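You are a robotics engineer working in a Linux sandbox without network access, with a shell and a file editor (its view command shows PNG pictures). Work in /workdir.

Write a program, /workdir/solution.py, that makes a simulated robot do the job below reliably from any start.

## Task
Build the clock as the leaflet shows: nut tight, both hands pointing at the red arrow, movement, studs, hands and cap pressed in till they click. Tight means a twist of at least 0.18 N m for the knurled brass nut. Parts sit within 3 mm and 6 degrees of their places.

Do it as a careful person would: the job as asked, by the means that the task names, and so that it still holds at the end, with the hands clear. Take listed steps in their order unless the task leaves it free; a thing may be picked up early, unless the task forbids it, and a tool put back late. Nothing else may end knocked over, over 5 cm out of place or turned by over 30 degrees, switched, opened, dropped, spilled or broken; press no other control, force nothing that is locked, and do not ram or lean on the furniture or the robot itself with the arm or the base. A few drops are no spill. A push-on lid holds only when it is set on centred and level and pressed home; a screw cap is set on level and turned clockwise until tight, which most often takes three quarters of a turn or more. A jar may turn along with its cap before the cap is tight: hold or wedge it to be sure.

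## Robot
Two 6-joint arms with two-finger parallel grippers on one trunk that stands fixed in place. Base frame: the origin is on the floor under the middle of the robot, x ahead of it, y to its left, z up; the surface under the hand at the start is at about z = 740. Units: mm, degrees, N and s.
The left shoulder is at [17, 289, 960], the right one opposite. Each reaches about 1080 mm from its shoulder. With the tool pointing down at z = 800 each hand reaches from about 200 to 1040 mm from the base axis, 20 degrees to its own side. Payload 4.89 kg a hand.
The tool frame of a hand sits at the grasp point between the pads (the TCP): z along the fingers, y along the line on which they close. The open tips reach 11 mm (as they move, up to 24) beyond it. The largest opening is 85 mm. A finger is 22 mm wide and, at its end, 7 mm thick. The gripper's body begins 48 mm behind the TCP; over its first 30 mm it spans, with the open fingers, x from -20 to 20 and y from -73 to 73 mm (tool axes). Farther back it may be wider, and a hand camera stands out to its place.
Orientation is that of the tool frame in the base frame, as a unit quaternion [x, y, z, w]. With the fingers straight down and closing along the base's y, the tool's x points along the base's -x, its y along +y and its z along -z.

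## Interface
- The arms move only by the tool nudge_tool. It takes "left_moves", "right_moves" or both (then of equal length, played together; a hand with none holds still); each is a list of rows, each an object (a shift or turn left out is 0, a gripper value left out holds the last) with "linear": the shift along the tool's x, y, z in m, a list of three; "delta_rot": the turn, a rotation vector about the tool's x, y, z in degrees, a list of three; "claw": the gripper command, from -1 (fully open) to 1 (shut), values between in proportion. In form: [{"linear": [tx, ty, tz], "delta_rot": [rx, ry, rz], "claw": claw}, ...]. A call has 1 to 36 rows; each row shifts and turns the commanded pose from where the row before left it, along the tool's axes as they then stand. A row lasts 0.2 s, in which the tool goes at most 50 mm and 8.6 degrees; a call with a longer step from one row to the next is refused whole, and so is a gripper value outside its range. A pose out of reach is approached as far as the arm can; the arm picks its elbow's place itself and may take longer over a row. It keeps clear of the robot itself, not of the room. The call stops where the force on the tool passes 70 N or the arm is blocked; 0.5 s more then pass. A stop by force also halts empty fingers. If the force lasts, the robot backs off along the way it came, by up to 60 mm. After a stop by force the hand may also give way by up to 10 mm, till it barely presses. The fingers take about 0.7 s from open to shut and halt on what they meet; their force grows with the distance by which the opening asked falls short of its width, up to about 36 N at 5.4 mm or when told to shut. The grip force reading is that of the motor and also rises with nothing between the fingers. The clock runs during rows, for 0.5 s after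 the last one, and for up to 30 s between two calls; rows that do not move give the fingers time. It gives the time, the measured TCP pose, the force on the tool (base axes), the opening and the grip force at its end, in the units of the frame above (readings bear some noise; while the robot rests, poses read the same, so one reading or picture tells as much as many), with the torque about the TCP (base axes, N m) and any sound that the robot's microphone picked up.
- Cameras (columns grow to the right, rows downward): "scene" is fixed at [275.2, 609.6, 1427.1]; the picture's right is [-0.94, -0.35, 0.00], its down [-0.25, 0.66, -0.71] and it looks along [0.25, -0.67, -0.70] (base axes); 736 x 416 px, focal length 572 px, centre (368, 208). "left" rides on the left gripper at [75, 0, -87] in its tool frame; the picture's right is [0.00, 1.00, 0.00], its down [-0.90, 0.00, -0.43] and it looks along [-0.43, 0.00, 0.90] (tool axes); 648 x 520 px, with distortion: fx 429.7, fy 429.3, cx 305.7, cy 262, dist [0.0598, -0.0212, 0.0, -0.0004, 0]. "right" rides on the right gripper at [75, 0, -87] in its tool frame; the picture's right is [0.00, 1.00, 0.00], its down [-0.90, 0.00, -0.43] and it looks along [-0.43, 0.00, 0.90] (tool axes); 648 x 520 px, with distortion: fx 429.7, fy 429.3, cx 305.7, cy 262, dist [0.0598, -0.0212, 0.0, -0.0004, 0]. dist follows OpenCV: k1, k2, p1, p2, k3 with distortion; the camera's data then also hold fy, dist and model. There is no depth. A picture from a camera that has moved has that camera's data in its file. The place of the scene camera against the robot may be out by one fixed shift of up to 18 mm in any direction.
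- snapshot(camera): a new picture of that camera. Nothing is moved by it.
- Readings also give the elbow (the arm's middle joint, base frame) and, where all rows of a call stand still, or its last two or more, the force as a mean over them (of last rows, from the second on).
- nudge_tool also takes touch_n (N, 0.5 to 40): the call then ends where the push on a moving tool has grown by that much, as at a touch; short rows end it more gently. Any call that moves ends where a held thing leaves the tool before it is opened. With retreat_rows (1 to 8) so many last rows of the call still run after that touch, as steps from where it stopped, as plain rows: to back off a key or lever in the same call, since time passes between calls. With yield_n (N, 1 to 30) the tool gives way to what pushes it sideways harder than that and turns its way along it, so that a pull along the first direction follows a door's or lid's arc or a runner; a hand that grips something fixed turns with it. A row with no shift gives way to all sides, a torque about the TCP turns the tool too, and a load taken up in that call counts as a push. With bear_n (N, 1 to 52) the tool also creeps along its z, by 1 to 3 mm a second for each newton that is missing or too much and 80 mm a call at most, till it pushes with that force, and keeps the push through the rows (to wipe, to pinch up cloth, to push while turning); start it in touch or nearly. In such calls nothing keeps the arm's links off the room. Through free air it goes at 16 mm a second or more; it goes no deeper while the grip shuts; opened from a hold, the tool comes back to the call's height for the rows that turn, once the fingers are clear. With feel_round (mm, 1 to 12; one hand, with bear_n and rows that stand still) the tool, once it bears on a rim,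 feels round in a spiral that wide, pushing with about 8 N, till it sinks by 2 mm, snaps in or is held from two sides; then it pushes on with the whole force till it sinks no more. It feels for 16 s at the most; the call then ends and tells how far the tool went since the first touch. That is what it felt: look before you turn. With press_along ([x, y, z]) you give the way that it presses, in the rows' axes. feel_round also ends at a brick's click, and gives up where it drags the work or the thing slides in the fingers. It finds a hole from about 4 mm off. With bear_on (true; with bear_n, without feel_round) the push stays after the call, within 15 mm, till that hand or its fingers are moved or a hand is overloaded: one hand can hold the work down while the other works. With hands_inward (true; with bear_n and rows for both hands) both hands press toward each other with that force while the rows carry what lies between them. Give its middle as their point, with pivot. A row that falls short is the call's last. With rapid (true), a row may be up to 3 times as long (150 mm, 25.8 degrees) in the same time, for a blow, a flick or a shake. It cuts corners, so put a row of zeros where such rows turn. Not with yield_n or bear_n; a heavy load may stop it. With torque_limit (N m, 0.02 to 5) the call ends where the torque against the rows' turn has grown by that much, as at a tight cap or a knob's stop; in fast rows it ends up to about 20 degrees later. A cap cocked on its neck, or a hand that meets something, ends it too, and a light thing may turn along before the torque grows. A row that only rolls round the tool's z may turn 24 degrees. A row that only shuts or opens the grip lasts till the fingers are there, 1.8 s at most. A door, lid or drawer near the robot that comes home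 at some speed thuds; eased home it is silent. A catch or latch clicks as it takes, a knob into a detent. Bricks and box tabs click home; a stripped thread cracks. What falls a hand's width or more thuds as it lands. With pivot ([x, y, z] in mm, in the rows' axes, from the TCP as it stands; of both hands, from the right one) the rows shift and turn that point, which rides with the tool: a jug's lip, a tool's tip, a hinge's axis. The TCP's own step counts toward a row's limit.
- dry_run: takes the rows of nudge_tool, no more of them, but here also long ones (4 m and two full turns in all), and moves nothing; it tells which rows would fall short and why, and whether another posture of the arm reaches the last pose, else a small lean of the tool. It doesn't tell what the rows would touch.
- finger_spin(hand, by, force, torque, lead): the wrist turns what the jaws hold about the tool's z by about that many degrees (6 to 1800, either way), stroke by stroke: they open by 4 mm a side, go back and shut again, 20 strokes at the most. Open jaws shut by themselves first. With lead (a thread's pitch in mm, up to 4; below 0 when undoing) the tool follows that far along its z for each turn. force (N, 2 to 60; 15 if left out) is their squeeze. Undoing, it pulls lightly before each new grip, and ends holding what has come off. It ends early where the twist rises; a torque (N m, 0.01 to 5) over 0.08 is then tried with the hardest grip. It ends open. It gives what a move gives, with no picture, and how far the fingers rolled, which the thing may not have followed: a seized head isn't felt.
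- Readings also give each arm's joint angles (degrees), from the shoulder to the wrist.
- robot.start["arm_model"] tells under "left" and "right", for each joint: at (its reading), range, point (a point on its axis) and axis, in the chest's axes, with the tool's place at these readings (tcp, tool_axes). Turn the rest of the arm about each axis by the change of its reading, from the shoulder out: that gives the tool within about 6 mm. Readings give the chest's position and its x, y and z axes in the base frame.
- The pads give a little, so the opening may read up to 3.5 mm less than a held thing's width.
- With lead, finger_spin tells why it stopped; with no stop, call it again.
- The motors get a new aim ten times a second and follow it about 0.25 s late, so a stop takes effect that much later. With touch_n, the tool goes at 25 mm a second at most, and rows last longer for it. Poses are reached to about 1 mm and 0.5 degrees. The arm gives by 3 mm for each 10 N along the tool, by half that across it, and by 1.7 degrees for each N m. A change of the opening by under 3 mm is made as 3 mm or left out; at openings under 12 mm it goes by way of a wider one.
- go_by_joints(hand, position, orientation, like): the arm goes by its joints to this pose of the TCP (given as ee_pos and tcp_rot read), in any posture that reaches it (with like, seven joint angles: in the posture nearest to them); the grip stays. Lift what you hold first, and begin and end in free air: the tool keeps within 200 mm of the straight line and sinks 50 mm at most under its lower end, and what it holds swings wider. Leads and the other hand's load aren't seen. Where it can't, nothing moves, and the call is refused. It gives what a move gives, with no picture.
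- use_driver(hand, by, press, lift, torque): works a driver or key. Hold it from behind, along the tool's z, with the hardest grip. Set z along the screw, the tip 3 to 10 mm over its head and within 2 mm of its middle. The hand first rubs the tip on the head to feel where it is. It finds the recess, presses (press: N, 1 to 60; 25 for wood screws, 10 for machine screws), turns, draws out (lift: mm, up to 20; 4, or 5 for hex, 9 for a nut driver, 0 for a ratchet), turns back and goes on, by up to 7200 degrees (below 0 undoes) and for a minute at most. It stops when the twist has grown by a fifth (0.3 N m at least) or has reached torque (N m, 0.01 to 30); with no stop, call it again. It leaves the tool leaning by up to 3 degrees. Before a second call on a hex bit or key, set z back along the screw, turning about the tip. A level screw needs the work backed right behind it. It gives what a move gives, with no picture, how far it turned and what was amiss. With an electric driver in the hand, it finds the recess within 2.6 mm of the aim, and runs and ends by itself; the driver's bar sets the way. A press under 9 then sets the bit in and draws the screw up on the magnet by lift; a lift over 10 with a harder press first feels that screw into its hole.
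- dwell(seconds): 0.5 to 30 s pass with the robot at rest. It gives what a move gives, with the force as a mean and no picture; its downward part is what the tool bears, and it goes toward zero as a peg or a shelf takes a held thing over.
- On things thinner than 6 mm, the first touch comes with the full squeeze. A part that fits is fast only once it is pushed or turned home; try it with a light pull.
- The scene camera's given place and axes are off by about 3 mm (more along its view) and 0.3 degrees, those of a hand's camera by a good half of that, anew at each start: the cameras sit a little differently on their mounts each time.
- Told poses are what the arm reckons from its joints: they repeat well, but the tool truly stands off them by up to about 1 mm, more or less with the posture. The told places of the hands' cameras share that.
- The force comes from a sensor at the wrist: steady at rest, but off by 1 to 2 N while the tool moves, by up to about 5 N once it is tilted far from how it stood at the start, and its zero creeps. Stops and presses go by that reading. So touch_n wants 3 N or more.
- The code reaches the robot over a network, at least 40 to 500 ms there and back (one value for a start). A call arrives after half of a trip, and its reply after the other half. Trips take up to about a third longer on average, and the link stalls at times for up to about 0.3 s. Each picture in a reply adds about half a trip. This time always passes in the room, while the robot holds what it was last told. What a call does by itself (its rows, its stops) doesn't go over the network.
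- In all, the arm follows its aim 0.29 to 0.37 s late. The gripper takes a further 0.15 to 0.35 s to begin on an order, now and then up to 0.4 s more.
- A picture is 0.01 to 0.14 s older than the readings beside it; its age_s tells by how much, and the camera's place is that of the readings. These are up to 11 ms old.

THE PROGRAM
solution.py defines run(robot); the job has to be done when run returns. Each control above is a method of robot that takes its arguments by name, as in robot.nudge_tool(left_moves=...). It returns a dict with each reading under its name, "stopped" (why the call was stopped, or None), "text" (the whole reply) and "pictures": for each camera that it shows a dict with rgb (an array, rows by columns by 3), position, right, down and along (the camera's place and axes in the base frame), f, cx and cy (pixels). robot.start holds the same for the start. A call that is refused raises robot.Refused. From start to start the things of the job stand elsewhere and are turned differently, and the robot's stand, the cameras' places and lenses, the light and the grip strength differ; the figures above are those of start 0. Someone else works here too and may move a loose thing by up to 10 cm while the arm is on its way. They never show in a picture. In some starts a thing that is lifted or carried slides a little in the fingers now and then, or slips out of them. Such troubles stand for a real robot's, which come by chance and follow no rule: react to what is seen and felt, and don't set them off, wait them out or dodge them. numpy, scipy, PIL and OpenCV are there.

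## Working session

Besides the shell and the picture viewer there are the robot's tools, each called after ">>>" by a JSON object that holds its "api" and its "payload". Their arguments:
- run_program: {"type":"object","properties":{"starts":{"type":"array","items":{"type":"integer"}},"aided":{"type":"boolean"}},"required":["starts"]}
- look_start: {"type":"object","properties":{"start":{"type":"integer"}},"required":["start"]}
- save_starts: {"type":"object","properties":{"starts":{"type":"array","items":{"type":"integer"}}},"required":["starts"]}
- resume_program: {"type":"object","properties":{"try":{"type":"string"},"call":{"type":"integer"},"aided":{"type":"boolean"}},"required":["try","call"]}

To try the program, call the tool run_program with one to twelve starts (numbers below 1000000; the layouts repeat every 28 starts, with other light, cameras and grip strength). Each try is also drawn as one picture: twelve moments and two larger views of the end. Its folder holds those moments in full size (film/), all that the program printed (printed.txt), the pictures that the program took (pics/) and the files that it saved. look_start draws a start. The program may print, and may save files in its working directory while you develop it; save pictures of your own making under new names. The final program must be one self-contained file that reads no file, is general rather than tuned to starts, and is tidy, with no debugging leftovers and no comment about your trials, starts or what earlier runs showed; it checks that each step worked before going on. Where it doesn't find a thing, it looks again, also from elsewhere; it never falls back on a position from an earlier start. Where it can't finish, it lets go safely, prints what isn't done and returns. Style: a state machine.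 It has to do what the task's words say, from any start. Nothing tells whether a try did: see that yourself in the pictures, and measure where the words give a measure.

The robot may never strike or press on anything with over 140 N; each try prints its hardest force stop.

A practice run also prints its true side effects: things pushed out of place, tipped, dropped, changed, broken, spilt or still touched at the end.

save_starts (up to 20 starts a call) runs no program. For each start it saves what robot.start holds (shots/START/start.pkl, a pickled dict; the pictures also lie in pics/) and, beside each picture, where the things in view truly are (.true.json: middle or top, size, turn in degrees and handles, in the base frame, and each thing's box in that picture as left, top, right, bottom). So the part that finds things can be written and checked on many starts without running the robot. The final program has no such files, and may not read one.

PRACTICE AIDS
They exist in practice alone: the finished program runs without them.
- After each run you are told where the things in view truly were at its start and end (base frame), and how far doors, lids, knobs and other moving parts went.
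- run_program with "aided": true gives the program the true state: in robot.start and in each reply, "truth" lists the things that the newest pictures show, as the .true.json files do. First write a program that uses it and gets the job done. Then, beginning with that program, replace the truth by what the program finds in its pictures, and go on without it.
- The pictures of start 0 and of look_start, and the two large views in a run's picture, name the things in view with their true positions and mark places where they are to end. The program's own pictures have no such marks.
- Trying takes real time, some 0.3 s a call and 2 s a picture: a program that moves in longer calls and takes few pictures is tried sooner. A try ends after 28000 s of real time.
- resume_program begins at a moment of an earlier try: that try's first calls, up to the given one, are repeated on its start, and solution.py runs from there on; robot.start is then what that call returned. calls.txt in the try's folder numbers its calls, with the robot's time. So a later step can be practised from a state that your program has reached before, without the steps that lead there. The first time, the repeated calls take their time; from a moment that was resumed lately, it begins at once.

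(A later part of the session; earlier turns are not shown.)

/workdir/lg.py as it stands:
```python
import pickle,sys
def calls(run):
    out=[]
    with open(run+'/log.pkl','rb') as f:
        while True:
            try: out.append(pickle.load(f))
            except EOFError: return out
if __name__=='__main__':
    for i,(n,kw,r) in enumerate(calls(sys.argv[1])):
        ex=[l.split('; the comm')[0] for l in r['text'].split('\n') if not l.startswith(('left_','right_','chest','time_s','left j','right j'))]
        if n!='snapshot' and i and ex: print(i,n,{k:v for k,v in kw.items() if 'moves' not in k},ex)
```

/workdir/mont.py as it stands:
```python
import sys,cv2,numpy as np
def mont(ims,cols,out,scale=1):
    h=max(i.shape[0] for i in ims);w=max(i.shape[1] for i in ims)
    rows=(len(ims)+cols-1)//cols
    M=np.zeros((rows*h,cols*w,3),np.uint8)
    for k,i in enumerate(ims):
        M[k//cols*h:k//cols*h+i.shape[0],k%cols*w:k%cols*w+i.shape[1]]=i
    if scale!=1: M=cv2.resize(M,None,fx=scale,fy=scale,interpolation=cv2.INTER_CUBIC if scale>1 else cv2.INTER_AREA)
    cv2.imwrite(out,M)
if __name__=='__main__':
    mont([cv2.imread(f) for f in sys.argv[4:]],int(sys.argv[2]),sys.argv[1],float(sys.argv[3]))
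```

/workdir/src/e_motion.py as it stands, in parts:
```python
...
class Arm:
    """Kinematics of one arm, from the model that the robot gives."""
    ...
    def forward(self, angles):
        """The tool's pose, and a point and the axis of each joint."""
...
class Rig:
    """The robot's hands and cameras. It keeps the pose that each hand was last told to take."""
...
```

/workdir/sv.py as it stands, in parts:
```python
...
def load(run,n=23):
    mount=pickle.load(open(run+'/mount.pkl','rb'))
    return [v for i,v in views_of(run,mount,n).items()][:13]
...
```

```bash
cd /workdir && cat src/f_plans.py aa.py src/z_dev.py exp/trace.py tr.sh
```

```text
# ---------------------------------------------------------------- grasps and other plans

PITCHES = (0, 10, -10, 20, -20)
HOVER, STAND_OFF = 32.0, 45.0
FARTHEST_ACROSS = 330.0


class Use(Enum):
    SET_IN = auto()
    PASS_ON = auto()
    SET_ASIDE = auto()


@dataclass
class Grasp:
    use: Use
    tool: np.ndarray
    width: float
    cost: float
    opening: float = 0.0
    hand: str = None
    part: Part = None


def tool_at(tips, approach, closing, width):
    """The tool's pose when its finger tips hold this width on either side of a point."""
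    return pose(tips - approach * tip_reach(width), np.column_stack([np.cross(closing, approach), closing, approach]))


def tool_on_top(part, closing, pitch, level, width, corner=7.0):
    """The tool along the part's axis, or pitched with the tips' low corner so far beside it, down to a level."""
    approach = turn(closing, pitch) @ -part.axis
    across = np.cross(closing, approach)
    low = -np.sign(across @ part.axis) * across if pitch else 0 * X
    tips = carry(part.pose, level * Z) + corner * (low - (low @ part.axis) * part.axis) - FINGER_HALF_WIDTH * low
    return tool_at(tips, approach, closing, width)


def closings(part):
    """The level lines on which the fingers may close on a part."""
    if part.kind in (HOUR, MINUTE):
        return [part.pose[:3, 1], -part.pose[:3, 1]]
    if 15 < part.tilt < 165:
        return [sign * unit(np.cross(part.axis, Z)) for sign in (1, -1)]
    return list(carry(pose(axes=part.pose[:3, :3]), [heading(a) for a in range(0, 360, 15)]))


def span(points, line):
    """The middle and the width of the points along a line."""
    along = points @ line
    return (along.max() + along.min()) / 2, along.max() - along.min()


def setting_grasps(part):
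    """Grasps from the part's top, with which it can go straight into the clock."""
    kind = part.kind
    pitches = (0,) if kind in (WASHER, NUT) else PITCHES if part.tilt < 15 else PITCHES + (30, -30)
    for closing, pitch, (rank, level) in itertools.product(closings(part), pitches, enumerate(kind.tips)):
        tool = tool_on_top(part, closing, pitch, level, kind.width)
        if angle_between(tool[:3, 2], -Z) < 34:
            for offset in (0,) if pitch else (0, 4, -4):
                cost = 0.3 * abs(pitch) + 0.6 * abs(offset) + 8 * rank
                yield Grasp(Use.SET_IN, tool @ pose(offset * X), kind.width, cost)


def passing_grasps(part):
    """Grasps by the foot of a part that lies or stands on its head, which leave its top to the other hand."""
    kind = part.kind
    if kind.handle is None:
        return
    if abs(part.tilt - 90) < 15:
        closing = unit(np.cross(Z, part.axis))
        approach = np.cross(closing, part.axis)
        width = kind.pin or span(part.pieces[0], closing)[1]
        depth = part.middle[2] - part.points[:, 2].min() - 1.5
        for share in (1.0, 0.7):
            tips = carry(part.pose, (kind.handle - FINGER_HALF_WIDTH) * Z) + share * depth * approach
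            yield Grasp(Use.PASS_ON, tool_at(tips, approach, closing, width), width, 18 - 3 * share)
    elif part.tilt > 165:
        width = kind.pin or kind.width
        for closing, offset in itertools.product(closings(part), (0, 5, -5)):
            tool = tool_at(carry(part.pose, kind.handle * Z), part.axis, closing, width)
            yield Grasp(Use.PASS_ON, tool @ pose(offset * X), width, 15 + 0.4 * abs(offset))


def shifting_grasps(part):
    """Grasps from straight above, good only for putting the part down elsewhere."""
    square = closings(part)
    lines = [(unit(closing * (1, 1, 0)), part.pieces[0], 0) for closing in square]
    if 15 < part.tilt < 165 and part.kind is not MOVEMENT:
        lines += [(turn(Z, angle) @ square[0], part.points, 12 if angle % 90 else 2)
                  for angle in range(0, 360, 15) if angle % 180]
    for (closing, points, skew_cost), offset, rise in itertools.product(lines, (0, 4, -4, 8, -8), (1.5, 4.0)):
        centre, width = span(points, closing)
        tips = part.middle + closing * (centre - part.middle @ closing)
        tips[2] = part.pieces[0][:, 2].min() + rise
        if tips[2] < part.middle[2] - 1:
            tool = tool_at(tips, -Z, closing, width) @ pose(offset * X)
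            yield Grasp(Use.SET_ASIDE, tool, width, 40 + 0.5 * abs(offset) + rise + skew_cost)


def room(tool, gaps, solids):
    """The least room beside the fingers at these openings, or -1 if they touch something."""
    points = carry(tool, np.vstack([gripper_points(round(gap)) for gap in gaps]))
    return clearance(points + 5 * Z, solids, 5.0) if clearance(points, solids, 1.0) > 0.45 else -1.0


def held_by(tool, part):
    """The part in tool axes, as the pads centre and square it."""
    held = Part(part.kind, inverse(tool) @ part.pose)
    if abs(held.axis[1]) > 0.5:
        return held
    axes = frame(held.axis * (1, 0, 1), held.pose[:3, 0])
    return Part(part.kind, pose(held.middle * (1, 0, 1) - axes[:, 2] * part.kind.middle, axes))


def seating(step, dial, held, tool):
    """The pose nearest to the tool's that has the held part in its seat."""
    seat = step.seat(dial)
    if not step.kind.keyed:
        seat = pose(seat[:3, 3], frame(Z, (tool @ held.pose)[:3, 0]))
    return seat @ inverse(held.pose)


class Planner:
    """Works out poses for the hands from what is known of the table."""

    def __init__(self, rig, bench):
        self.rig, self.bench = rig, bench

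    def awkwardness(self, hand, tool):
        """Grows with the wrist's turn from where it is and from the middle of its range."""
        outward = heading(self.rig.arms[hand].outward(tool[:3, 3]))
        return (angle_between(tool[:3, 0], self.rig.aim[hand][:3, 0]) + angle_between(tool[:3, 0], -outward)) / 120

    def best(self, hand, options, rise):
        """Of (cost, tool) options, the cheapest that the hand reaches, there and so much higher."""
        for _, tool in sorted(options, key=lambda option: option[0] + self.awkwardness(hand, option[1])):
            if self.rig.arms[hand].reaches(tool, shifted(tool, rise * Z)):
                return tool
        return None

    def viewpoint(self, hand, point, slant, height, without=()):
        """A pose from which the camera looks down on the point at this slant, with little in between."""
        solids, options = self.bench.solids(without), []
        near = point + block((-6, 6), (-6, 6), (-4, 2))
        for yaw in range(0, 360, 20):
            eye = point + height * (Z - np.tan(np.radians(slant)) * heading(yaw))
            tool = pose(eye - tool_axes(yaw) @ CAMERA_PLACE, tool_axes(yaw))
            if clearance(carry(tool, gripper_points(FULL_GAP)), solids, 15.0) >= 15:
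                hidden = np.any([solid.crossed(eye, near) for solid in solids
                                 if solid.clearance(near, 50.0) < 50] + [near[:, 0] < 0], axis=0)
                options.append((5 * hidden.mean(), tool))
        return self.best(hand, options, 20.0)

    def seat(self, hand, step, held, gaps=()):
        """The tool's pose with the held part in its seat; with gaps, one that leaves the fingers room."""
        solids, options = self.bench.solids() if gaps else [], []
        for spin in (0,) if step.kind.keyed else range(0, 360, 15):
            tool = step.seat(self.bench.dial) @ pose(axes=turn(Z, spin)) @ inverse(held.pose)
            spare = clearance(carry(shifted(tool, 8 * Z), gripper_points(round(max(gaps)))), solids, 7.0) if gaps else 7
            options.append((7 - spare, tool))
        return self.best(hand, options, 65.0)

    def taking(self, hand, step, part, giver):
        """How the hand takes a part by its top from the giver's tool, so that it can set it in."""
        kind, across = part.kind, unit(np.cross(part.axis, giver[:3, 1]))
        for pitch in PITCHES:
            options = []
            for roll in (0, 180) + ((25, -25, 155, -155) if kind.keyed else ()):
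                tool = tool_on_top(part, turn(part.axis, roll) @ across, pitch,
                                   max(kind.tips[0], kind.handle + 3.5), kind.width)
                angles = self.rig.arms[hand].solve(tool)
                if angles is not None and self.rig.arms[hand].reaches(shifted(tool, STAND_OFF * part.axis)):
                    options.append((abs(angles[5]) + 60 * bool(roll % 180), tool))
            for _, tool in sorted(options, key=lambda option: option[0]):
                if self.seat(hand, step, held_by(tool, part)) is not None:
                    return tool
        return None

    def meeting(self, hand, step, held):
        """The poses of the giving and the taking tool: in a V for a lying part, else face to face."""
        side = SIDE[hand]
        if abs(held.axis[2]) < 0.5:
            place, axes = np.array([520.0, 0.0, 860.0]), frame(-side * Y - Z, side * Y - Z)
        else:
            place, axes = np.array([520.0, -40 * side, 915.0]), frame(heading(-40 * side) - 0.18 * Z, -Z)
        giver = pose(place - axes @ held.middle, axes)
        taker = self.taking(OTHER[hand], step, Part(held.kind, giver @ held.pose), giver)
        return (giver, taker) if taker is not None and self.rig.arms[hand].reaches(giver) else None

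    def grasp(self, hand, step, part):
        """The best grasp on a loose part for this step; on a part of another kind, one for setting it aside."""
        solids = [solid for solid in self.bench.solids([part]) if solid.clearance(part.points, 140.0) < 140]
        grasps = list(shifting_grasps(part))
        if step.kind is part.kind and not self.bench.was_missed(part):
            grasps += list(setting_grasps(part)) + list(passing_grasps(part))
        for grasp in grasps:
            grasp.cost += self.awkwardness(hand, grasp.tool)
        best, leads_on = None, {}
        for grasp in sorted(grasps, key=lambda grasp: grasp.cost):
            if best is not None and grasp.cost >= best.cost:
                break
            widest = max(grasp.width, part.kind.width - 5 if grasp.use is Use.PASS_ON and part.tilt < 165 else 0)
            spare, margin = max((min(room(grasp.tool, (widest + 2 * margin, grasp.width), solids), margin), margin)
                                for margin in (5.0, 3.5, 2.0))
            grasp.opening = widest + 2 * margin
            grasp.cost += 0.3 * (5 - spare) ** 2 + 30 * max(0.0, 1.5 - spare)
            if spare < 0.5 or best is not None and grasp.cost >= best.cost:
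                continue
            held = held_by(grasp.tool, part)
            key = (grasp.use, *held.pose[:3, (0, 2) if part.kind.keyed else (2,)].round(2).ravel())
            if leads_on.get(key, True) and self.rig.arms[hand].reaches(grasp.tool, shifted(grasp.tool, 60 * Z)):
                if key not in leads_on and grasp.use is not Use.SET_ASIDE:
                    follow_up = self.seat if grasp.use is Use.SET_IN else self.meeting
                    leads_on[key] = follow_up(hand, step, held) is not None
                if leads_on.get(key, True):
                    best, grasp.hand, grasp.part = grasp, hand, part
        return best

    def fetching(self, step, part):
        """The best grasp of either hand on the part."""
        near = "left" if part.middle[1] > 0 else "right"
        grasps = [self.grasp(near, step, part)]
        poor = grasps[0] is None or grasps[0].cost > (20 if grasps[0].use is Use.PASS_ON else 8)
        if poor and abs(part.middle[1]) < FARTHEST_ACROSS:
            grasps.append(self.grasp(OTHER[near], step, part))
        return min(filter(None, grasps), key=lambda grasp: grasp.cost + 4 * (grasp.hand != near), default=None)

    def errand(self, step):
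        """The grasp on the part to go for next: one for the step, or one that is in the way."""
        bench = self.bench
        wanted = sorted((part for part in bench.loose if part.kind is step.kind),
                        key=lambda part: (part.tilt > 15, level_distance(part.middle, bench.dial[:3, 3])))
        grasps = []
        for part in list(filter(bench.on_dial, bench.loose)) or map(bench.topmost, wanted):
            grasps.append(self.fetching(step, part))
            if grasps[-1] is not None and grasps[-1].use is not Use.SET_ASIDE and grasps[-1].cost < 35:
                return grasps[-1]
        if not any(grasps):
            grasps = [self.fetching(step, other) for other in bench.loose for part in wanted
                      if other is not part and level_distance(other.middle, part.middle) < other.kind.size + 35]
        return min(filter(None, grasps), key=lambda grasp: grasp.cost, default=None)

    def pressing(self, step, first_hand):
        """The hand and the tool's pose at which the finger tips rest on top of the step's part in its seat."""
        part = Part(step.kind, step.seat(self.bench.dial))
        for pitch, hand in itertools.product(PITCHES, (first_hand, OTHER[first_hand])):
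            tools = [tool_on_top(part, closing, pitch, step.kind.top, step.kind.straddle, 0.0) for closing in closings(part)]
            tool = self.best(hand, [(0.0, tool) for tool in tools], 50.0)
            if tool is not None:
                return hand, tool
        raise Trouble("no hand reaches its seat")

    def free_spot(self, hand, held):
        """The tool's pose that sets the held part on bare table, clear of all else and in reach of both hands."""
        solids, start = self.bench.solids(), self.rig.aim[hand][:3, 3]
        places = sorted(block(range(400, 801, 20), range(-340, 341, 20), (TABLE,)),
                        key=lambda place: level_distance(place, start) + 0.5 * level_distance(place, (560, 0)))
        for spare, place in itertools.product((45.0, 28.0), places):
            radius = held.kind.size + spare
            if all(solid.clearance(place[None], radius) >= radius for solid in solids) and self.bench.is_bare(place, radius):
                options, outward = [], heading(self.rig.arms[hand].outward(place))
                for yaw in range(0, 360, 15):
                    axes = tool_axes(yaw)
                    part = Part(held.kind, pose(axes=axes) @ held.pose)
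                    lowest = min(part.points[:, 2].min(), -tip_reach(self.rig.gap(hand)))
                    way = 1 if part.tilt > 75 else -1
                    options.append((-4 * way * part.axis @ outward,
                                    pose(place - part.middle * (1, 1, 0) - lowest * Z, axes)))
                tool = self.best(hand, options, 60.0)
                if tool is not None:
                    return tool
        raise Trouble("there is no free spot on the table")
# aa.py RUN...: least distance between the arms along all logged free moves; and against a parked other arm
from dev import *
def skel(arm,q,gap=60):
    T,P,A=arm.forward(q)
    w3=P[4]+A[4]*((P[5]-P[4])@A[4])
    segs=[(P[1],P[2],58),(P[2],P[3],45),(P[3],P[4],45),(P[4],w3,45),(w3,carry(T,-80*Z),45),(carry(T,(0,-45,-45)),carry(T,(0,45,-45)),25),(carry(T,(40,0,-87)),carry(T,CAMERA_PLACE),32),(carry(T,(0,-gap/2,5)),carry(T,(0,gap/2,5)),14)]
    pts=np.vstack([np.linspace(a,b,8) for a,b,r in segs]); return pts,np.repeat([r for *_,r in segs],8)
def dist(a,b): return (np.linalg.norm(a[0][:,None]-b[0],axis=2)-a[1][:,None]-b[1]).min()
if __name__=='__main__':
  parks=[(430,430,1000),(360,540,1020),(380,600,1020)]
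  for run in sys.argv[1:]:
    L=calls('runs/'+run)
    class R: start=L[0][2]
    rig=Rig(R); rd=dict(L[0][2]); worst=[]; wp=[[] for _ in parks]
    PK=[{h:skel(rig.arms[h],rig.arms[h].solve(pose((x,SIDE[h]*y,z),tool_axes(0)))) for h in HANDS} for x,y,z in parks]
    for i,(n,kw,r) in enumerate(L[1:],1):
        q0={h:np.array(rd[h+'_joint angles'])[Arm.JOINTS] for h in HANDS}; rd.update(r); q1={h:np.array(rd[h+'_joint angles'])[Arm.JOINTS] for h in HANDS}
        if n!='nudge_tool': continue
        both='left_moves' in kw and 'right_moves' in kw
        S=[{h:skel(rig.arms[h],q0[h]+t*(q1[h]-q0[h])) for h in HANDS} for t in ((.15,.3,.45,.6,.8,1) if both else (1,))]
        d=[dist(s['left'],s['right']) for s in S]
        if both and min(d)<min(d[-1]-5,60) and len(kw['left_moves'])>2: worst.append((round(min(d)),i))
        for k in range(len(parks)):
            wp[k].append(min((round(dist(S[-1][h],PK[k][OTHER[h]])),i,round(rd[h+'_ee_pos'][0]),round(rd[h+'_ee_pos'][1])) for h in HANDS))
    print(run[4:],sorted(worst)[:4],[min(w) for w in wp])


# ---- development harness (not part of the final program)
import pickle as _pickle, time as _time
np.set_printoptions(precision=2, suppress=True, linewidth=220)
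_RESUME = None


class _Recorder:
    def __init__(self, robot):
        self.robot, self.Refused, self.start, self.n = robot, robot.Refused, robot.start, 0
        self.file, self.old = open("log.pkl", "wb"), None
        if _RESUME:
            self.old = open("/workdir/runs/%s/log.pkl" % _RESUME[0], "rb")
            self.start = self.replay("start")
        self.store("start", {}, self.start)

    def replay(self, name):
        was, _, reply = _pickle.load(self.old)
        assert was == name, "replay differs at call %d: %s, was %s" % (self.n + 1, name, was)
        reply["pictures"] = {c: dict(p, rgb=cv2.imdecode(p["rgb"], 1)) for c, p in reply["pictures"].items()}
        return reply

    def store(self, name, kw, reply):
        out = dict(reply)
        out["pictures"] = {c: dict(p, rgb=cv2.imencode(".png", p["rgb"])[1]) for c, p in reply.get("pictures", {}).items()}
        _pickle.dump((name, kw, out), self.file); self.file.flush()

    def __getattr__(self, name):
        def call(**kw):
            if _RESUME and self.n < _RESUME[1]:
                reply = self.replay(name)
            else:
                reply = getattr(self.robot, name)(**kw)
            self.n += 1
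            self.store(name, kw, reply)
            return reply
        return call


_run = run


def run(robot):
    import traceback
    recorder, out, plain = _Recorder(robot), open("notes.txt", "w"), print
    def to_file(*a, **k):
        plain(f"[{recorder.n}]", *a, file=out); out.flush()
    globals()["print"] = to_file
    globals()["_recorder"] = recorder
    t = _time.time()
    try:
        _run(recorder)
    except Exception:
        to_file(traceback.format_exc())
        plain("CRASH", traceback.format_exc()[-200:])
    plain("real time %.0f s, cpu %.0f s" % (_time.time() - t, _time.process_time()))


def _trace():
    def short(x):
        if isinstance(x, Part): return '%s(%s t%.0f b%.0f m%.2f)' % (x.kind.name[:4], x.pose[:3, 3].round(1), x.tilt, bearing(x.pose[:3, 0] if x.kind.keyed and x.tilt < 20 else x.axis), x.misfit)
        if isinstance(x, Grasp): return 'G(%s %s c%.0f open%.0f lean%.0f %s)' % (x.hand, x.use.name, x.cost, x.opening, angle_between(x.tool[:3, 2], -Z), short(x.part))
        if isinstance(x, float): return '%.2f' % x
        if isinstance(x, np.ndarray) and x.shape == (4, 4): return '%s b%.1f' % (x[:3, 3].round(1), bearing(x[:3, 0]))
        return str(x)[:100]
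    def wrap(cls, name, show):
        f = getattr(cls, name)
        def g(self, *a, **k):
            t = _time.process_time()
            r = f(self, *a, **k)
            s = show(self, r, a, k)
            if s: print('   ' + name, s, *(['cpu%.0f' % (_time.process_time() - t)] if _time.process_time() - t > 3 else []))
            return r
        setattr(cls, name, g)
    def state(name):
        f = getattr(Job, name)
        def g(self):
            if name != 'choose': print(name.upper(), self.step, 't%.0f' % self.rig.readings['time_s'])
            _pickle.dump(self.rig.mount, open('mount.pkl', 'wb'))
            return f(self)
        setattr(Job, name, g)
    for s in State:
        if s is not State.DONE: state(s.name.lower())
    def true(view, p):
        tr = [x for x in getattr(view, 'truth', None) or [] if np.linalg.norm(np.array(x['centre']) - (p.points.min(0) + p.points.max(0)) / 2) < 14 and p.kind.name.split()[0] in x['name']]
        return ' err%s y%.0f t%.0f' % (((p.points.min(0) + p.points.max(0)) / 2 - tr[0]['centre']).round(1), tr[0]['yaw'], tr[0]['tilt']) if tr else ''
    snap = Rig.snapshot
    def snapshot(self, hand):
        v = snap(self, hand); v.truth = self.readings.get('truth'); return v
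    Rig.snapshot = snapshot
    wrap(Planner, 'errand', lambda s, r, a, k: short(r))
    wrap(Bench, 'take_stock', lambda s, r, a, k: 'dial ' + short(s.dial) + ' racks %d rest %s n=%d ' % (len(s.racks), s.rest is not None, len(s.loose)) + ' '.join('%s(%.0f,%.0f,%.0f t%.0f m%.2f)' % (p.kind.name[:3], *p.middle - TABLE * Z, p.tilt, p.misfit) for p in s.loose))
    wrap(Bench, 'look_closer', lambda s, r, a, k: short(r) + (true(a[1][-1], r) if r else ''))
    wrap(Bench, 'fit_held', lambda s, r, a, k: 'moved %s turn %.1f m%.2f' % ((a[2][:3, :3].T @ (r.pose[:3, 3] - a[0].pose[:3, 3])).round(1), np.linalg.norm(turn_vector(r.pose[:3, :3] @ a[0].pose[:3, :3].T)), r.misfit) + true(a[1], r))
    wrap(Bench, 'fit_seat', lambda s, r, a, k: '%s m%.2f d%.1f turn %.1f' % (a[0], r.misfit, level_distance(r.pose[:3, 3], a[0].seat(s.dial)[:3, 3]), wrapped(bearing(r.pose[:3, 0]) - bearing(s.dial[:3, 0]))))
    wrap(Job, 'locate_dial', lambda s, r, a, k: '%s %s' % (r, short(s.bench.dial)))
    wrap(Job, 'twist_nut', lambda s, r, a, k: '%s %.2f' % (r, s.rig.twist(s.hand)))
    wrap(Job, 'take_nut', lambda s, r, a, k: 'left %.1f ahead %.0f z %.1f' % (a[0], r, s.rig.tool(s.hand)[2, 3]))
    wrap(Job, 'feel_top', lambda s, r, a, k: short(r))
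    wrap(Rig, 'touch', lambda s, r, a, k: '%.0fN %.1f %s%s' % (a[2] if len(a) > 2 else 5, r, 'stop' if s.readings['stopped'] else '', ''.join(' ' + l for l in s.readings['text'].split('\n') if l.startswith('heard'))))
    wrap(Rig, 'grip', lambda s, r, a, k: '%s %.1f %.0fN' % (a[0], r, s.readings[a[0] + '_grasp_force']) if a[1] == 0 else '')
    wrap(Rig, 'feel_in', lambda s, r, a, k: ' | '.join(l.split('; the comm')[0].split(': ', 1)[-1][:60] for l in s.readings['text'].split('\n') if l.startswith(('the ', 'heard', 'stopped'))) + ' z%.1f' % s.tool(a[0])[2, 3])
    pick = Job.pick
    def p(self):
        print('    ' + short(self.grasp)); return pick(self)
    Job.pick = p
    adj = Bench.adjust
    def adjust(self, part, views):
        r = adj(self, part, views)
        if len(views) == 3: print('   adjust', (r.pose[:3, 3] - part.pose[:3, 3]).round(1), 'm%.2f' % r.misfit)
        return r
    Bench.adjust = adjust


_trace()
#!/bin/bash
# tr.sh run...: troubles and the unusual
for r in "$@"; do [ -f runs/$r/notes.txt ] || continue; echo "== $r $(grep twist_nut runs/$r/notes.txt | awk '{printf "%s %s ", $3,$4}') aside:$(grep -c '\] SET_ASIDE' runs/$r/notes.txt) feel:$(grep -c feel_in runs/$r/notes.txt) $(grep 'fit_seat.*hand' runs/$r/notes.txt | tail -2 | awk '{printf "%s ", $8}') $(grep '\] PRESS' runs/$r/notes.txt | grep -v nut | cut -c1-26 | tr '\n' ';') $(grep -c 'crack\|thud' runs/$r/notes.txt)"; grep -v "^\[[0-9]*\]    \|^\[[0-9]*\] [A-Z_]* " runs/$r/notes.txt | sed 's/ stud at//g; s/ o.clock//g' | cut -c1-130; done
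```

```bash
cd /workdir && ls runs | tail -30; ./tr.sh 033_start72 033_start83 033_start69 033_start67 033_start79 033_start76 033_start77 033_start70 2>&1 | cut -c1-220 | head -80
```

```text
026_start47
026_start48
027_start30
028_start40
029_start30
030_start33
030_start38
030_start42
030_start45
030_start47
030_start48
030_start49
030_start50
031_start45
032_start51
032_start52
032_start53
032_start54
032_start56
032_start59
032_start60
032_start75
033_start67
033_start69
033_start70
033_start72
033_start76
033_start77
033_start79
033_start83
== 033_start72 True 0.33  aside:1 feel:7 -0.4 0.0   0
[504] The clock is built.
== 033_start83 True 0.14  aside:2 feel:5 3.6 0.6  [493] PRESS hour hand t970; 0
[541] The clock is built.
== 033_start69 True 0.16  aside:2 feel:5 -1.1 -0.5   0
[36] movement: the movement has been moved
[100] washer: none is in sight that can be grasped
[573] The clock is built.
== 033_start67 True 0.22  aside:4 feel:11 2.1 1.1  [182] PRESS teal stud at 1; 0
[187] teal 12: the finger tips find its seat +8 mm off its height
[339] orange 2: the fingers closed to 15 mm, not to 6 mm
[452] orange 7: a move fell short: stopped in row 9 (left hand): the held thing left the tool
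[683] The clock is built.
== 033_start79  aside:0 feel:0   0
[2] movement: a move fell short: stopped in row 9 (right hand): the arm was blocked
[3] movement: a move fell short: stopped in row 2 (right hand): the arm was blocked (forearm on something outside)
[4] movement: a move fell short: stopped in row 3 (right hand): the arm was blocked
[5] movement: a move fell short: stopped in row 2 (right hand): the arm was blocked (forearm on something outside)
[6] movement: a move fell short: stopped in row 3 (right hand): the arm was blocked (forearm on something outside)
[7] movement: a move fell short: stopped in row 3 (right hand): the arm was blocked (forearm on something outside)
[8] movement: a move fell short: stopped in row 2 (right hand): the arm was blocked (forearm on something outside)
[9] movement: a move fell short: stopped in row 3 (right hand): the arm was blocked (forearm on something outside)
[10] movement: a move fell short: stopped in row 3 (right hand): the arm was blocked (forearm on something outside)
[11] movement: a move fell short: stopped in row 3 (right hand): the arm was blocked (forearm on something outside)
[12] movement: a move fell short: stopped in row 2 (right hand): the arm was blocked (forearm on something outside)
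[12] Not done: movement, cover, washer, nut, teal 12, teal 3, teal 6, teal 9, orange 1, orange 2, orange 4, orange 5, orange 7, or
[13] movement: a move fell short: stopped in row 3 (right hand): the arm was blocked (forearm on something outside)
== 033_start76  aside:0 feel:0   0
[2] movement: a move fell short: stopped in row 9 (right hand): the arm was blocked
[3] movement: a move fell short: stopped in row 3 (right hand): the arm was blocked
[4] movement: a move fell short: stopped in row 2 (right hand): the arm was blocked (forearm on something outside)
[5] movement: a move fell short: stopped in row 3 (right hand): the arm was blocked
[6] movement: a move fell short: stopped in row 2 (right hand): the arm was blocked (forearm on something outside)
[7] movement: a move fell short: stopped in row 3 (right hand): the arm was blocked (forearm on something outside)
[8] movement: a move fell short: stopped in row 3 (right hand): the arm was blocked (forearm on something outside)
[9] movement: a move fell short: stopped in row 3 (right hand): the arm was blocked (forearm on something outside)
[10] movement: a move fell short: stopped in row 3 (right hand): the arm was blocked (forearm on something outside)
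[11] movement: a move fell short: stopped in row 3 (right hand): the arm was blocked (forearm on something outside)
[12] movement: a move fell short: stopped in row 3 (right hand): the arm was blocked (forearm on something outside)
[12] Not done: movement, cover, washer, nut, teal 12, teal 3, teal 6, teal 9, orange 1, orange 2, orange 4, orange 5, orange 7, or
[13] movement: a move fell short: stopped in row 3 (right hand): the arm was blocked (forearm on something outside)
== 033_start77  aside:0 feel:0   0
[2] movement: a move fell short: stopped in row 9 (right hand): the arm was blocked (forearm on something outside)
[3] movement: a move fell short: stopped in row 3 (right hand): the arm was blocked (forearm on something outside)
[4] movement: a move fell short: stopped in row 2 (right hand): the arm was blocked (forearm on something outside)
[5] movement: a move fell short: stopped in row 3 (right hand): the arm was blocked (forearm on something outside)
[6] movement: a move fell short: stopped in row 3 (right hand): the arm was blocked (forearm on something outside)
[7] movement: a move fell short: stopped in row 3 (right hand): the arm was blocked (forearm on something outside)
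[8] movement: a move fell short: stopped in row 3 (right hand): the arm was blocked (forearm on something outside)
[9] movement: a move fell short: stopped in row 3 (right hand): the arm was blocked (forearm on something outside)
[10] movement: a move fell short: stopped in row 3 (right hand): the arm was blocked (forearm on something outside)
[11] movement: a move fell short: stopped in row 3 (right hand): the arm was blocked (forearm on something outside)
[12] movement: a move fell short: stopped in row 2 (right hand): the arm was blocked (forearm on something outside)
[12] Not done: movement, cover, washer, nut, teal 12, teal 3, teal 6, teal 9, orange 1, orange 2, orange 4, orange 5, orange 7, or
[13] movement: a move fell short: stopped in row 2 (right hand): the arm was blocked (forearm on something outside)
== 033_start70  aside:0 feel:0   0
[2] movement: a move fell short: stopped in row 9 (right hand): the arm was blocked (forearm on something outside)
[3] movement: a move fell short: stopped in row 3 (right hand): the arm was blocked (forearm on something outside)
[4] movement: a move fell short: stopped in row 2 (right hand): the arm was blocked
[5] movement: a move fell short: stopped in row 3 (right hand): the arm was blocked (forearm on something outside)
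[6] movement: a move fell short: stopped in row 3 (right hand): the arm was blocked (forearm on something outside)
[7] movement: a move fell short: stopped in row 2 (right hand): the arm was blocked (forearm on something outside)
[8] movement: a move fell short: stopped in row 3 (right hand): the arm was blocked (forearm on something outside)
[9] movement: a move fell short: stopped in row 2 (right hand): the arm was blocked (forearm on something outside)
[10] movement: a move fell short: stopped in row 3 (right hand): the arm was blocked (forearm on something outside)
[11] movement: a move fell short: stopped in row 2 (right hand): the arm was blocked (forearm on something outside)
[12] movement: a move fell short: stopped in row 2 (right hand): the arm was blocked (forearm on something outside)
[12] Not done: movement, cover, washer, nut, teal 12, teal 3, teal 6, teal 9, orange 1, orange 2, orange 4, orange 5, orange 7, or
[13] movement: a move fell short: stopped in row 2 (right hand): the arm was blocked (forearm on something outside)
```

```bash
cd /workdir && cat dev.py | head -60; ls shots | tr '\n' ' '; ls runs/033_start77 runs/033_start77/film; cat > wall.py <<'E'
from aa import *
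for run in sys.argv[1:]:
    L=calls('runs/'+run)
    class R: start=L[0][2]
    rig=Rig(R)
    print(run,'chest',L[0][2]['chest position'])
    for n,kw,r in L[:4]:
        q=np.array(r['right_joint angles'])[Arm.JOINTS]
        T,P,A=rig.arms['right'].forward(q)
        print(n,q,'tcp',T[:3,3].round(),'P',P[1:].round().tolist(), r['right_wrist_force'])
E
python3 wall.py 033_start79 033_start76 033_start77 033_start70
```

```text
import glob,json,pickle,time,sys
for f in sorted(glob.glob('/workdir/src/[a-y]*.py')): exec(compile(open(f).read(),f,'exec'))
from mont import mont
np.set_printoptions(precision=2,suppress=True,linewidth=200)
def loadview(f,hand,wood=None):
    d=json.load(open(f+'.json')); d['rgb']=cv2.imread(f+'.png')[:,:,::-1].copy()
    return View(d,hand,pose(d['tcp'],Rotation.from_quat(d['rot']).as_matrix()),d['gap'],wood)
def survey_views(run):
    vs=[]
    for h in HANDS:
        first=loadview(f'{run}/{h[0].upper()}0',h)
        vs+=[first]+[loadview(f'{run}/{h[0].upper()}{k}',h,first.wood) for k in (1,2)]
    return vs
def truth(s): return json.load(open(f'/workdir/shots/{s%28}/pics/000_scene.true.json'))['things']
def crop(view,point,reach,parts=(),colour=None,size=240):
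    c=view.project(point);half=reach/view.pixel_size(point);k=size/2/half
    M=np.array([[k,0,size/2-k*c[0]],[0,k,size/2-k*c[1]]])
    im=np.uint8(np.clip(cv2.warpAffine(view.rgb,M,(size,size),flags=cv2.INTER_CUBIC),0,255))[:,:,::-1].copy()
    if colour:
        m=np.uint8(cv2.warpAffine(view.score(colour),M,(size,size),borderValue=-1)>0)
        cv2.drawContours(im,cv2.findContours(m,cv2.RETR_LIST,cv2.CHAIN_APPROX_NONE)[0],-1,(255,255,255),1)
    for p in parts:
        pts=outline(view,[carry(p.pose,q) for q in p.kind.pieces],4/k)
        for q,ok in zip(view.project(pts),view.sees(pts)): cv2.circle(im,tuple(int(round(x)) for x in M@np.r_[q,1]),1,(255,0,0) if ok else (0,255,255),-1)
    return im
from lg import calls
def views_of(run,mount=None,upto=10**9,first=0):
    """{call number: View} of a logged try"""
    out={};wood={};rd={}
    for i,(n,kw,r) in enumerate(calls(run)):
        rd.update(r)
        if i>upto: break
        if n=='snapshot' and kw['camera'] in HANDS and (i>=first or kw['camera'] not in wood):
            h=kw['camera'];p=dict(r['pictures'][h]);p['rgb']=cv2.imdecode(p['rgb'],1)
            v=View(p,h,pose(rd[h+'_ee_pos'],Rotation.from_quat(rd[h+'_tcp_rot']).as_matrix()),rd[h+'_finger_gap'],wood.get(h));wood[h]=v.wood
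            if mount: v.correct(np.array(mount[h]))
            v.truth=r.get('truth');out[i]=v
    return out
0 1 10 11 12 13 14 15 16 17 18 19 2 20 21 22 23 24 25 26 27 28 29 3 30 31 32 33 34 35 36 37 38 39 4 5 6 7 8 9 runs/033_start77:
calls.txt
film
film.png
log.pkl
mount.pkl
notes.txt
pics
printed.txt
solution.py

runs/033_start77/film:
00_0s.png
01_0s.png
02_6s.png
03_6s.png
04_12s.png
05_12s.png
06_18s.png
07_18s.png
08_24s.png
09_24s.png
10_29s.png
11_29s.png
033_start79 chest [0.1, 0.1, 960.1]
start [  3.4  17.   90.5 107.4  90.    3.4] tcp [ 649. -251. 1006.] P [[52.0, -282.0, 960.0], [184.0, -406.0, 1367.0], [557.0, -383.0, 1249.0], [549.0, -257.0, 1249.0], [649.0, -251.0, 1148.0]] [0.0, 0.0, 0.0]
nudge_tool [  3.4  17.   90.5 107.4  90.    3.4] tcp [ 649. -251. 1006.] P [[52.0, -282.0, 960.0], [184.0, -406.0, 1367.0], [557.0, -383.0, 1249.0], [549.0, -257.0, 1249.0], [649.0, -251.0, 1148.0]] [0.1, -0.1, -0.2]
nudge_tool [-25.1 -10.6 118.5 107.9  89.5 -25.4] tcp [ 475. -464. 1015.] P [[119.0, -295.0, 960.0], [-8.0, -380.0, 1378.0], [330.0, -539.0, 1257.0], [384.0, -424.0, 1257.0], [475.0, -465.0, 1157.0]] [0.5, 0.4, 0.1]
nudge_tool [-23.9 -11.1 118.9 107.8  89.7 -24.5] tcp [ 473. -455. 1015.] P [[116.0, -294.0, 960.0], [-12.0, -380.0, 1377.0], [329.0, -532.0, 1257.0], [381.0, -415.0, 1257.0], [472.0, -455.0, 1157.0]] [-0.1, -0.2, 0.7]
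033_start76 chest [-0.0, -0.0, 960.1]
start [  3.8  23.1  82.3 105.4  90.    3.8] tcp [ 694. -244. 1005.] P [[51.0, -282.0, 960.0], [226.0, -402.0, 1351.0], [603.0, -377.0, 1247.0], [595.0, -250.0, 1247.0], [694.0, -244.0, 1147.0]] [0.0, 0.0, 0.0]
nudge_tool [  3.8  23.1  82.3 105.4  90.    3.8] tcp [ 694. -244. 1005.] P [[51.0, -282.0, 960.0], [226.0, -402.0, 1351.0], [603.0, -377.0, 1247.0], [595.0, -250.0, 1247.0], [694.0, -244.0, 1147.0]] [0.5, 0.1, 0.5]
nudge_tool [-22.8  -9.1 117.4 108.6  89.2 -23.5] tcp [ 488. -451. 1015.] P [[113.0, -293.0, 960.0], [1.0, -388.0, 1380.0], [344.0, -532.0, 1257.0], [393.0, -415.0, 1257.0], [486.0, -452.0, 1157.0]] [0.4, -0.3, -0.2]
nudge_tool [-25.  -10.6 118.4 108.1  89.1 -26. ] tcp [ 477. -463. 1017.] P [[118.0, -295.0, 960.0], [-8.0, -381.0, 1378.0], [330.0, -538.0, 1258.0], [384.0, -423.0, 1258.0], [476.0, -464.0, 1159.0]] [-0.5, 0.5, 0.8]
033_start77 chest [0.1, -0.1, 960.0]
start [  6.5  15.1  90.6 105.8  90.    6.4] tcp [ 630. -220. 1022.] P [[44.0, -283.0, 960.0], [169.0, -401.0, 1370.0], [544.0, -358.0, 1264.0], [530.0, -232.0, 1264.0], [629.0, -220.0, 1164.0]] [0.0, 0.0, 0.0]
nudge_tool [  6.5  15.1  90.7 105.8  89.9   6.4] tcp [ 629. -220. 1021.] P [[44.0, -283.0, 960.0], [169.0, -401.0, 1370.0], [544.0, -358.0, 1264.0], [530.0, -232.0, 1264.0], [629.0, -220.0, 1164.0]] [0.3, -0.1, -0.1]
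nudge_tool [-24.6 -13.2 119.8 106.9  89.6 -24.8] tcp [ 462. -455. 1020.] P [[118.0, -295.0, 960.0], [-25.0, -373.0, 1374.0], [316.0, -530.0, 1262.0], [369.0, -414.0, 1262.0], [461.0, -455.0, 1162.0]] [-0.1, -0.6, 0.0]
nudge_tool [-27.4 -14.5 120.8 106.4  89.5 -27.6] tcp [ 451. -470. 1020.] P [[124.0, -298.0, 960.0], [-31.0, -365.0, 1372.0], [303.0, -538.0, 1261.0], [361.0, -425.0, 1261.0], [451.0, -471.0, 1162.0]] [0.0, -0.2, 0.0]
033_start70 chest [-0.0, 0.1, 960.0]
start [  5.7   9.3 103.5 112.8  90.1   5.7] tcp [ 574. -234.  985.] P [[46.0, -283.0, 960.0], [128.0, -406.0, 1379.0], [487.0, -370.0, 1228.0], [475.0, -244.0, 1228.0], [574.0, -234.0, 1128.0]] [0.0, 0.0, 0.0]
nudge_tool [  5.7   9.3 103.5 112.8  90.    5.7] tcp [ 574. -234.  985.] P [[46.0, -283.0, 960.0], [128.0, -406.0, 1379.0], [487.0, -370.0, 1228.0], [475.0, -244.0, 1228.0], [574.0, -234.0, 1128.0]] [0.1, -0.2, 0.0]
nudge_tool [-26.3 -14.9 122.6 107.7  89.6 -26.4] tcp [ 447. -460. 1010.] P [[121.0, -296.0, 960.0], [-35.0, -365.0, 1371.0], [300.0, -531.0, 1252.0], [356.0, -417.0, 1252.0], [446.0, -460.0, 1152.0]] [0.2, -0.3, 0.2]
nudge_tool [-28.8 -15.9 123.  107.2  89.5 -29.3] tcp [ 440. -473. 1012.] P [[126.0, -299.0, 960.0], [-39.0, -358.0, 1369.0], [290.0, -538.0, 1254.0], [351.0, -427.0, 1254.0], [439.0, -474.0, 1154.0]] [0.2, 0.1, 0.1]
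```

```bash
cd /workdir && cat mont.py; python3 - <<'E'
import cv2,numpy as np,json
ims=[]
for s in range(28):
    im=cv2.imread(f'shots/{s}/pics/000_scene.png'); j=json.load(open(f'shots/{s}/pics/000_scene.json'))
    im=cv2.resize(im,(368,208),interpolation=cv2.INTER_AREA)
    cv2.putText(im,f"{s} {np.round(j['position']).astype(int).tolist()}",(4,14),0,0.45,(0,0,255),1)
    ims.append(im)
cv2.imwrite('v/m.png',np.vstack([np.hstack(ims[i:i+4]) for i in range(0,28,4)]))
E
```

```text
import sys,cv2,numpy as np
def mont(ims,cols,out,scale=1):
    h=max(i.shape[0] for i in ims);w=max(i.shape[1] for i in ims)
    rows=(len(ims)+cols-1)//cols
    M=np.zeros((rows*h,cols*w,3),np.uint8)
    for k,i in enumerate(ims):
        M[k//cols*h:k//cols*h+i.shape[0],k%cols*w:k%cols*w+i.shape[1]]=i
    if scale!=1: M=cv2.resize(M,None,fx=scale,fy=scale,interpolation=cv2.INTER_CUBIC if scale>1 else cv2.INTER_AREA)
    cv2.imwrite(out,M)
if __name__=='__main__':
    mont([cv2.imread(f) for f in sys.argv[4:]],int(sys.argv[2]),sys.argv[1],float(sys.argv[3]))
```

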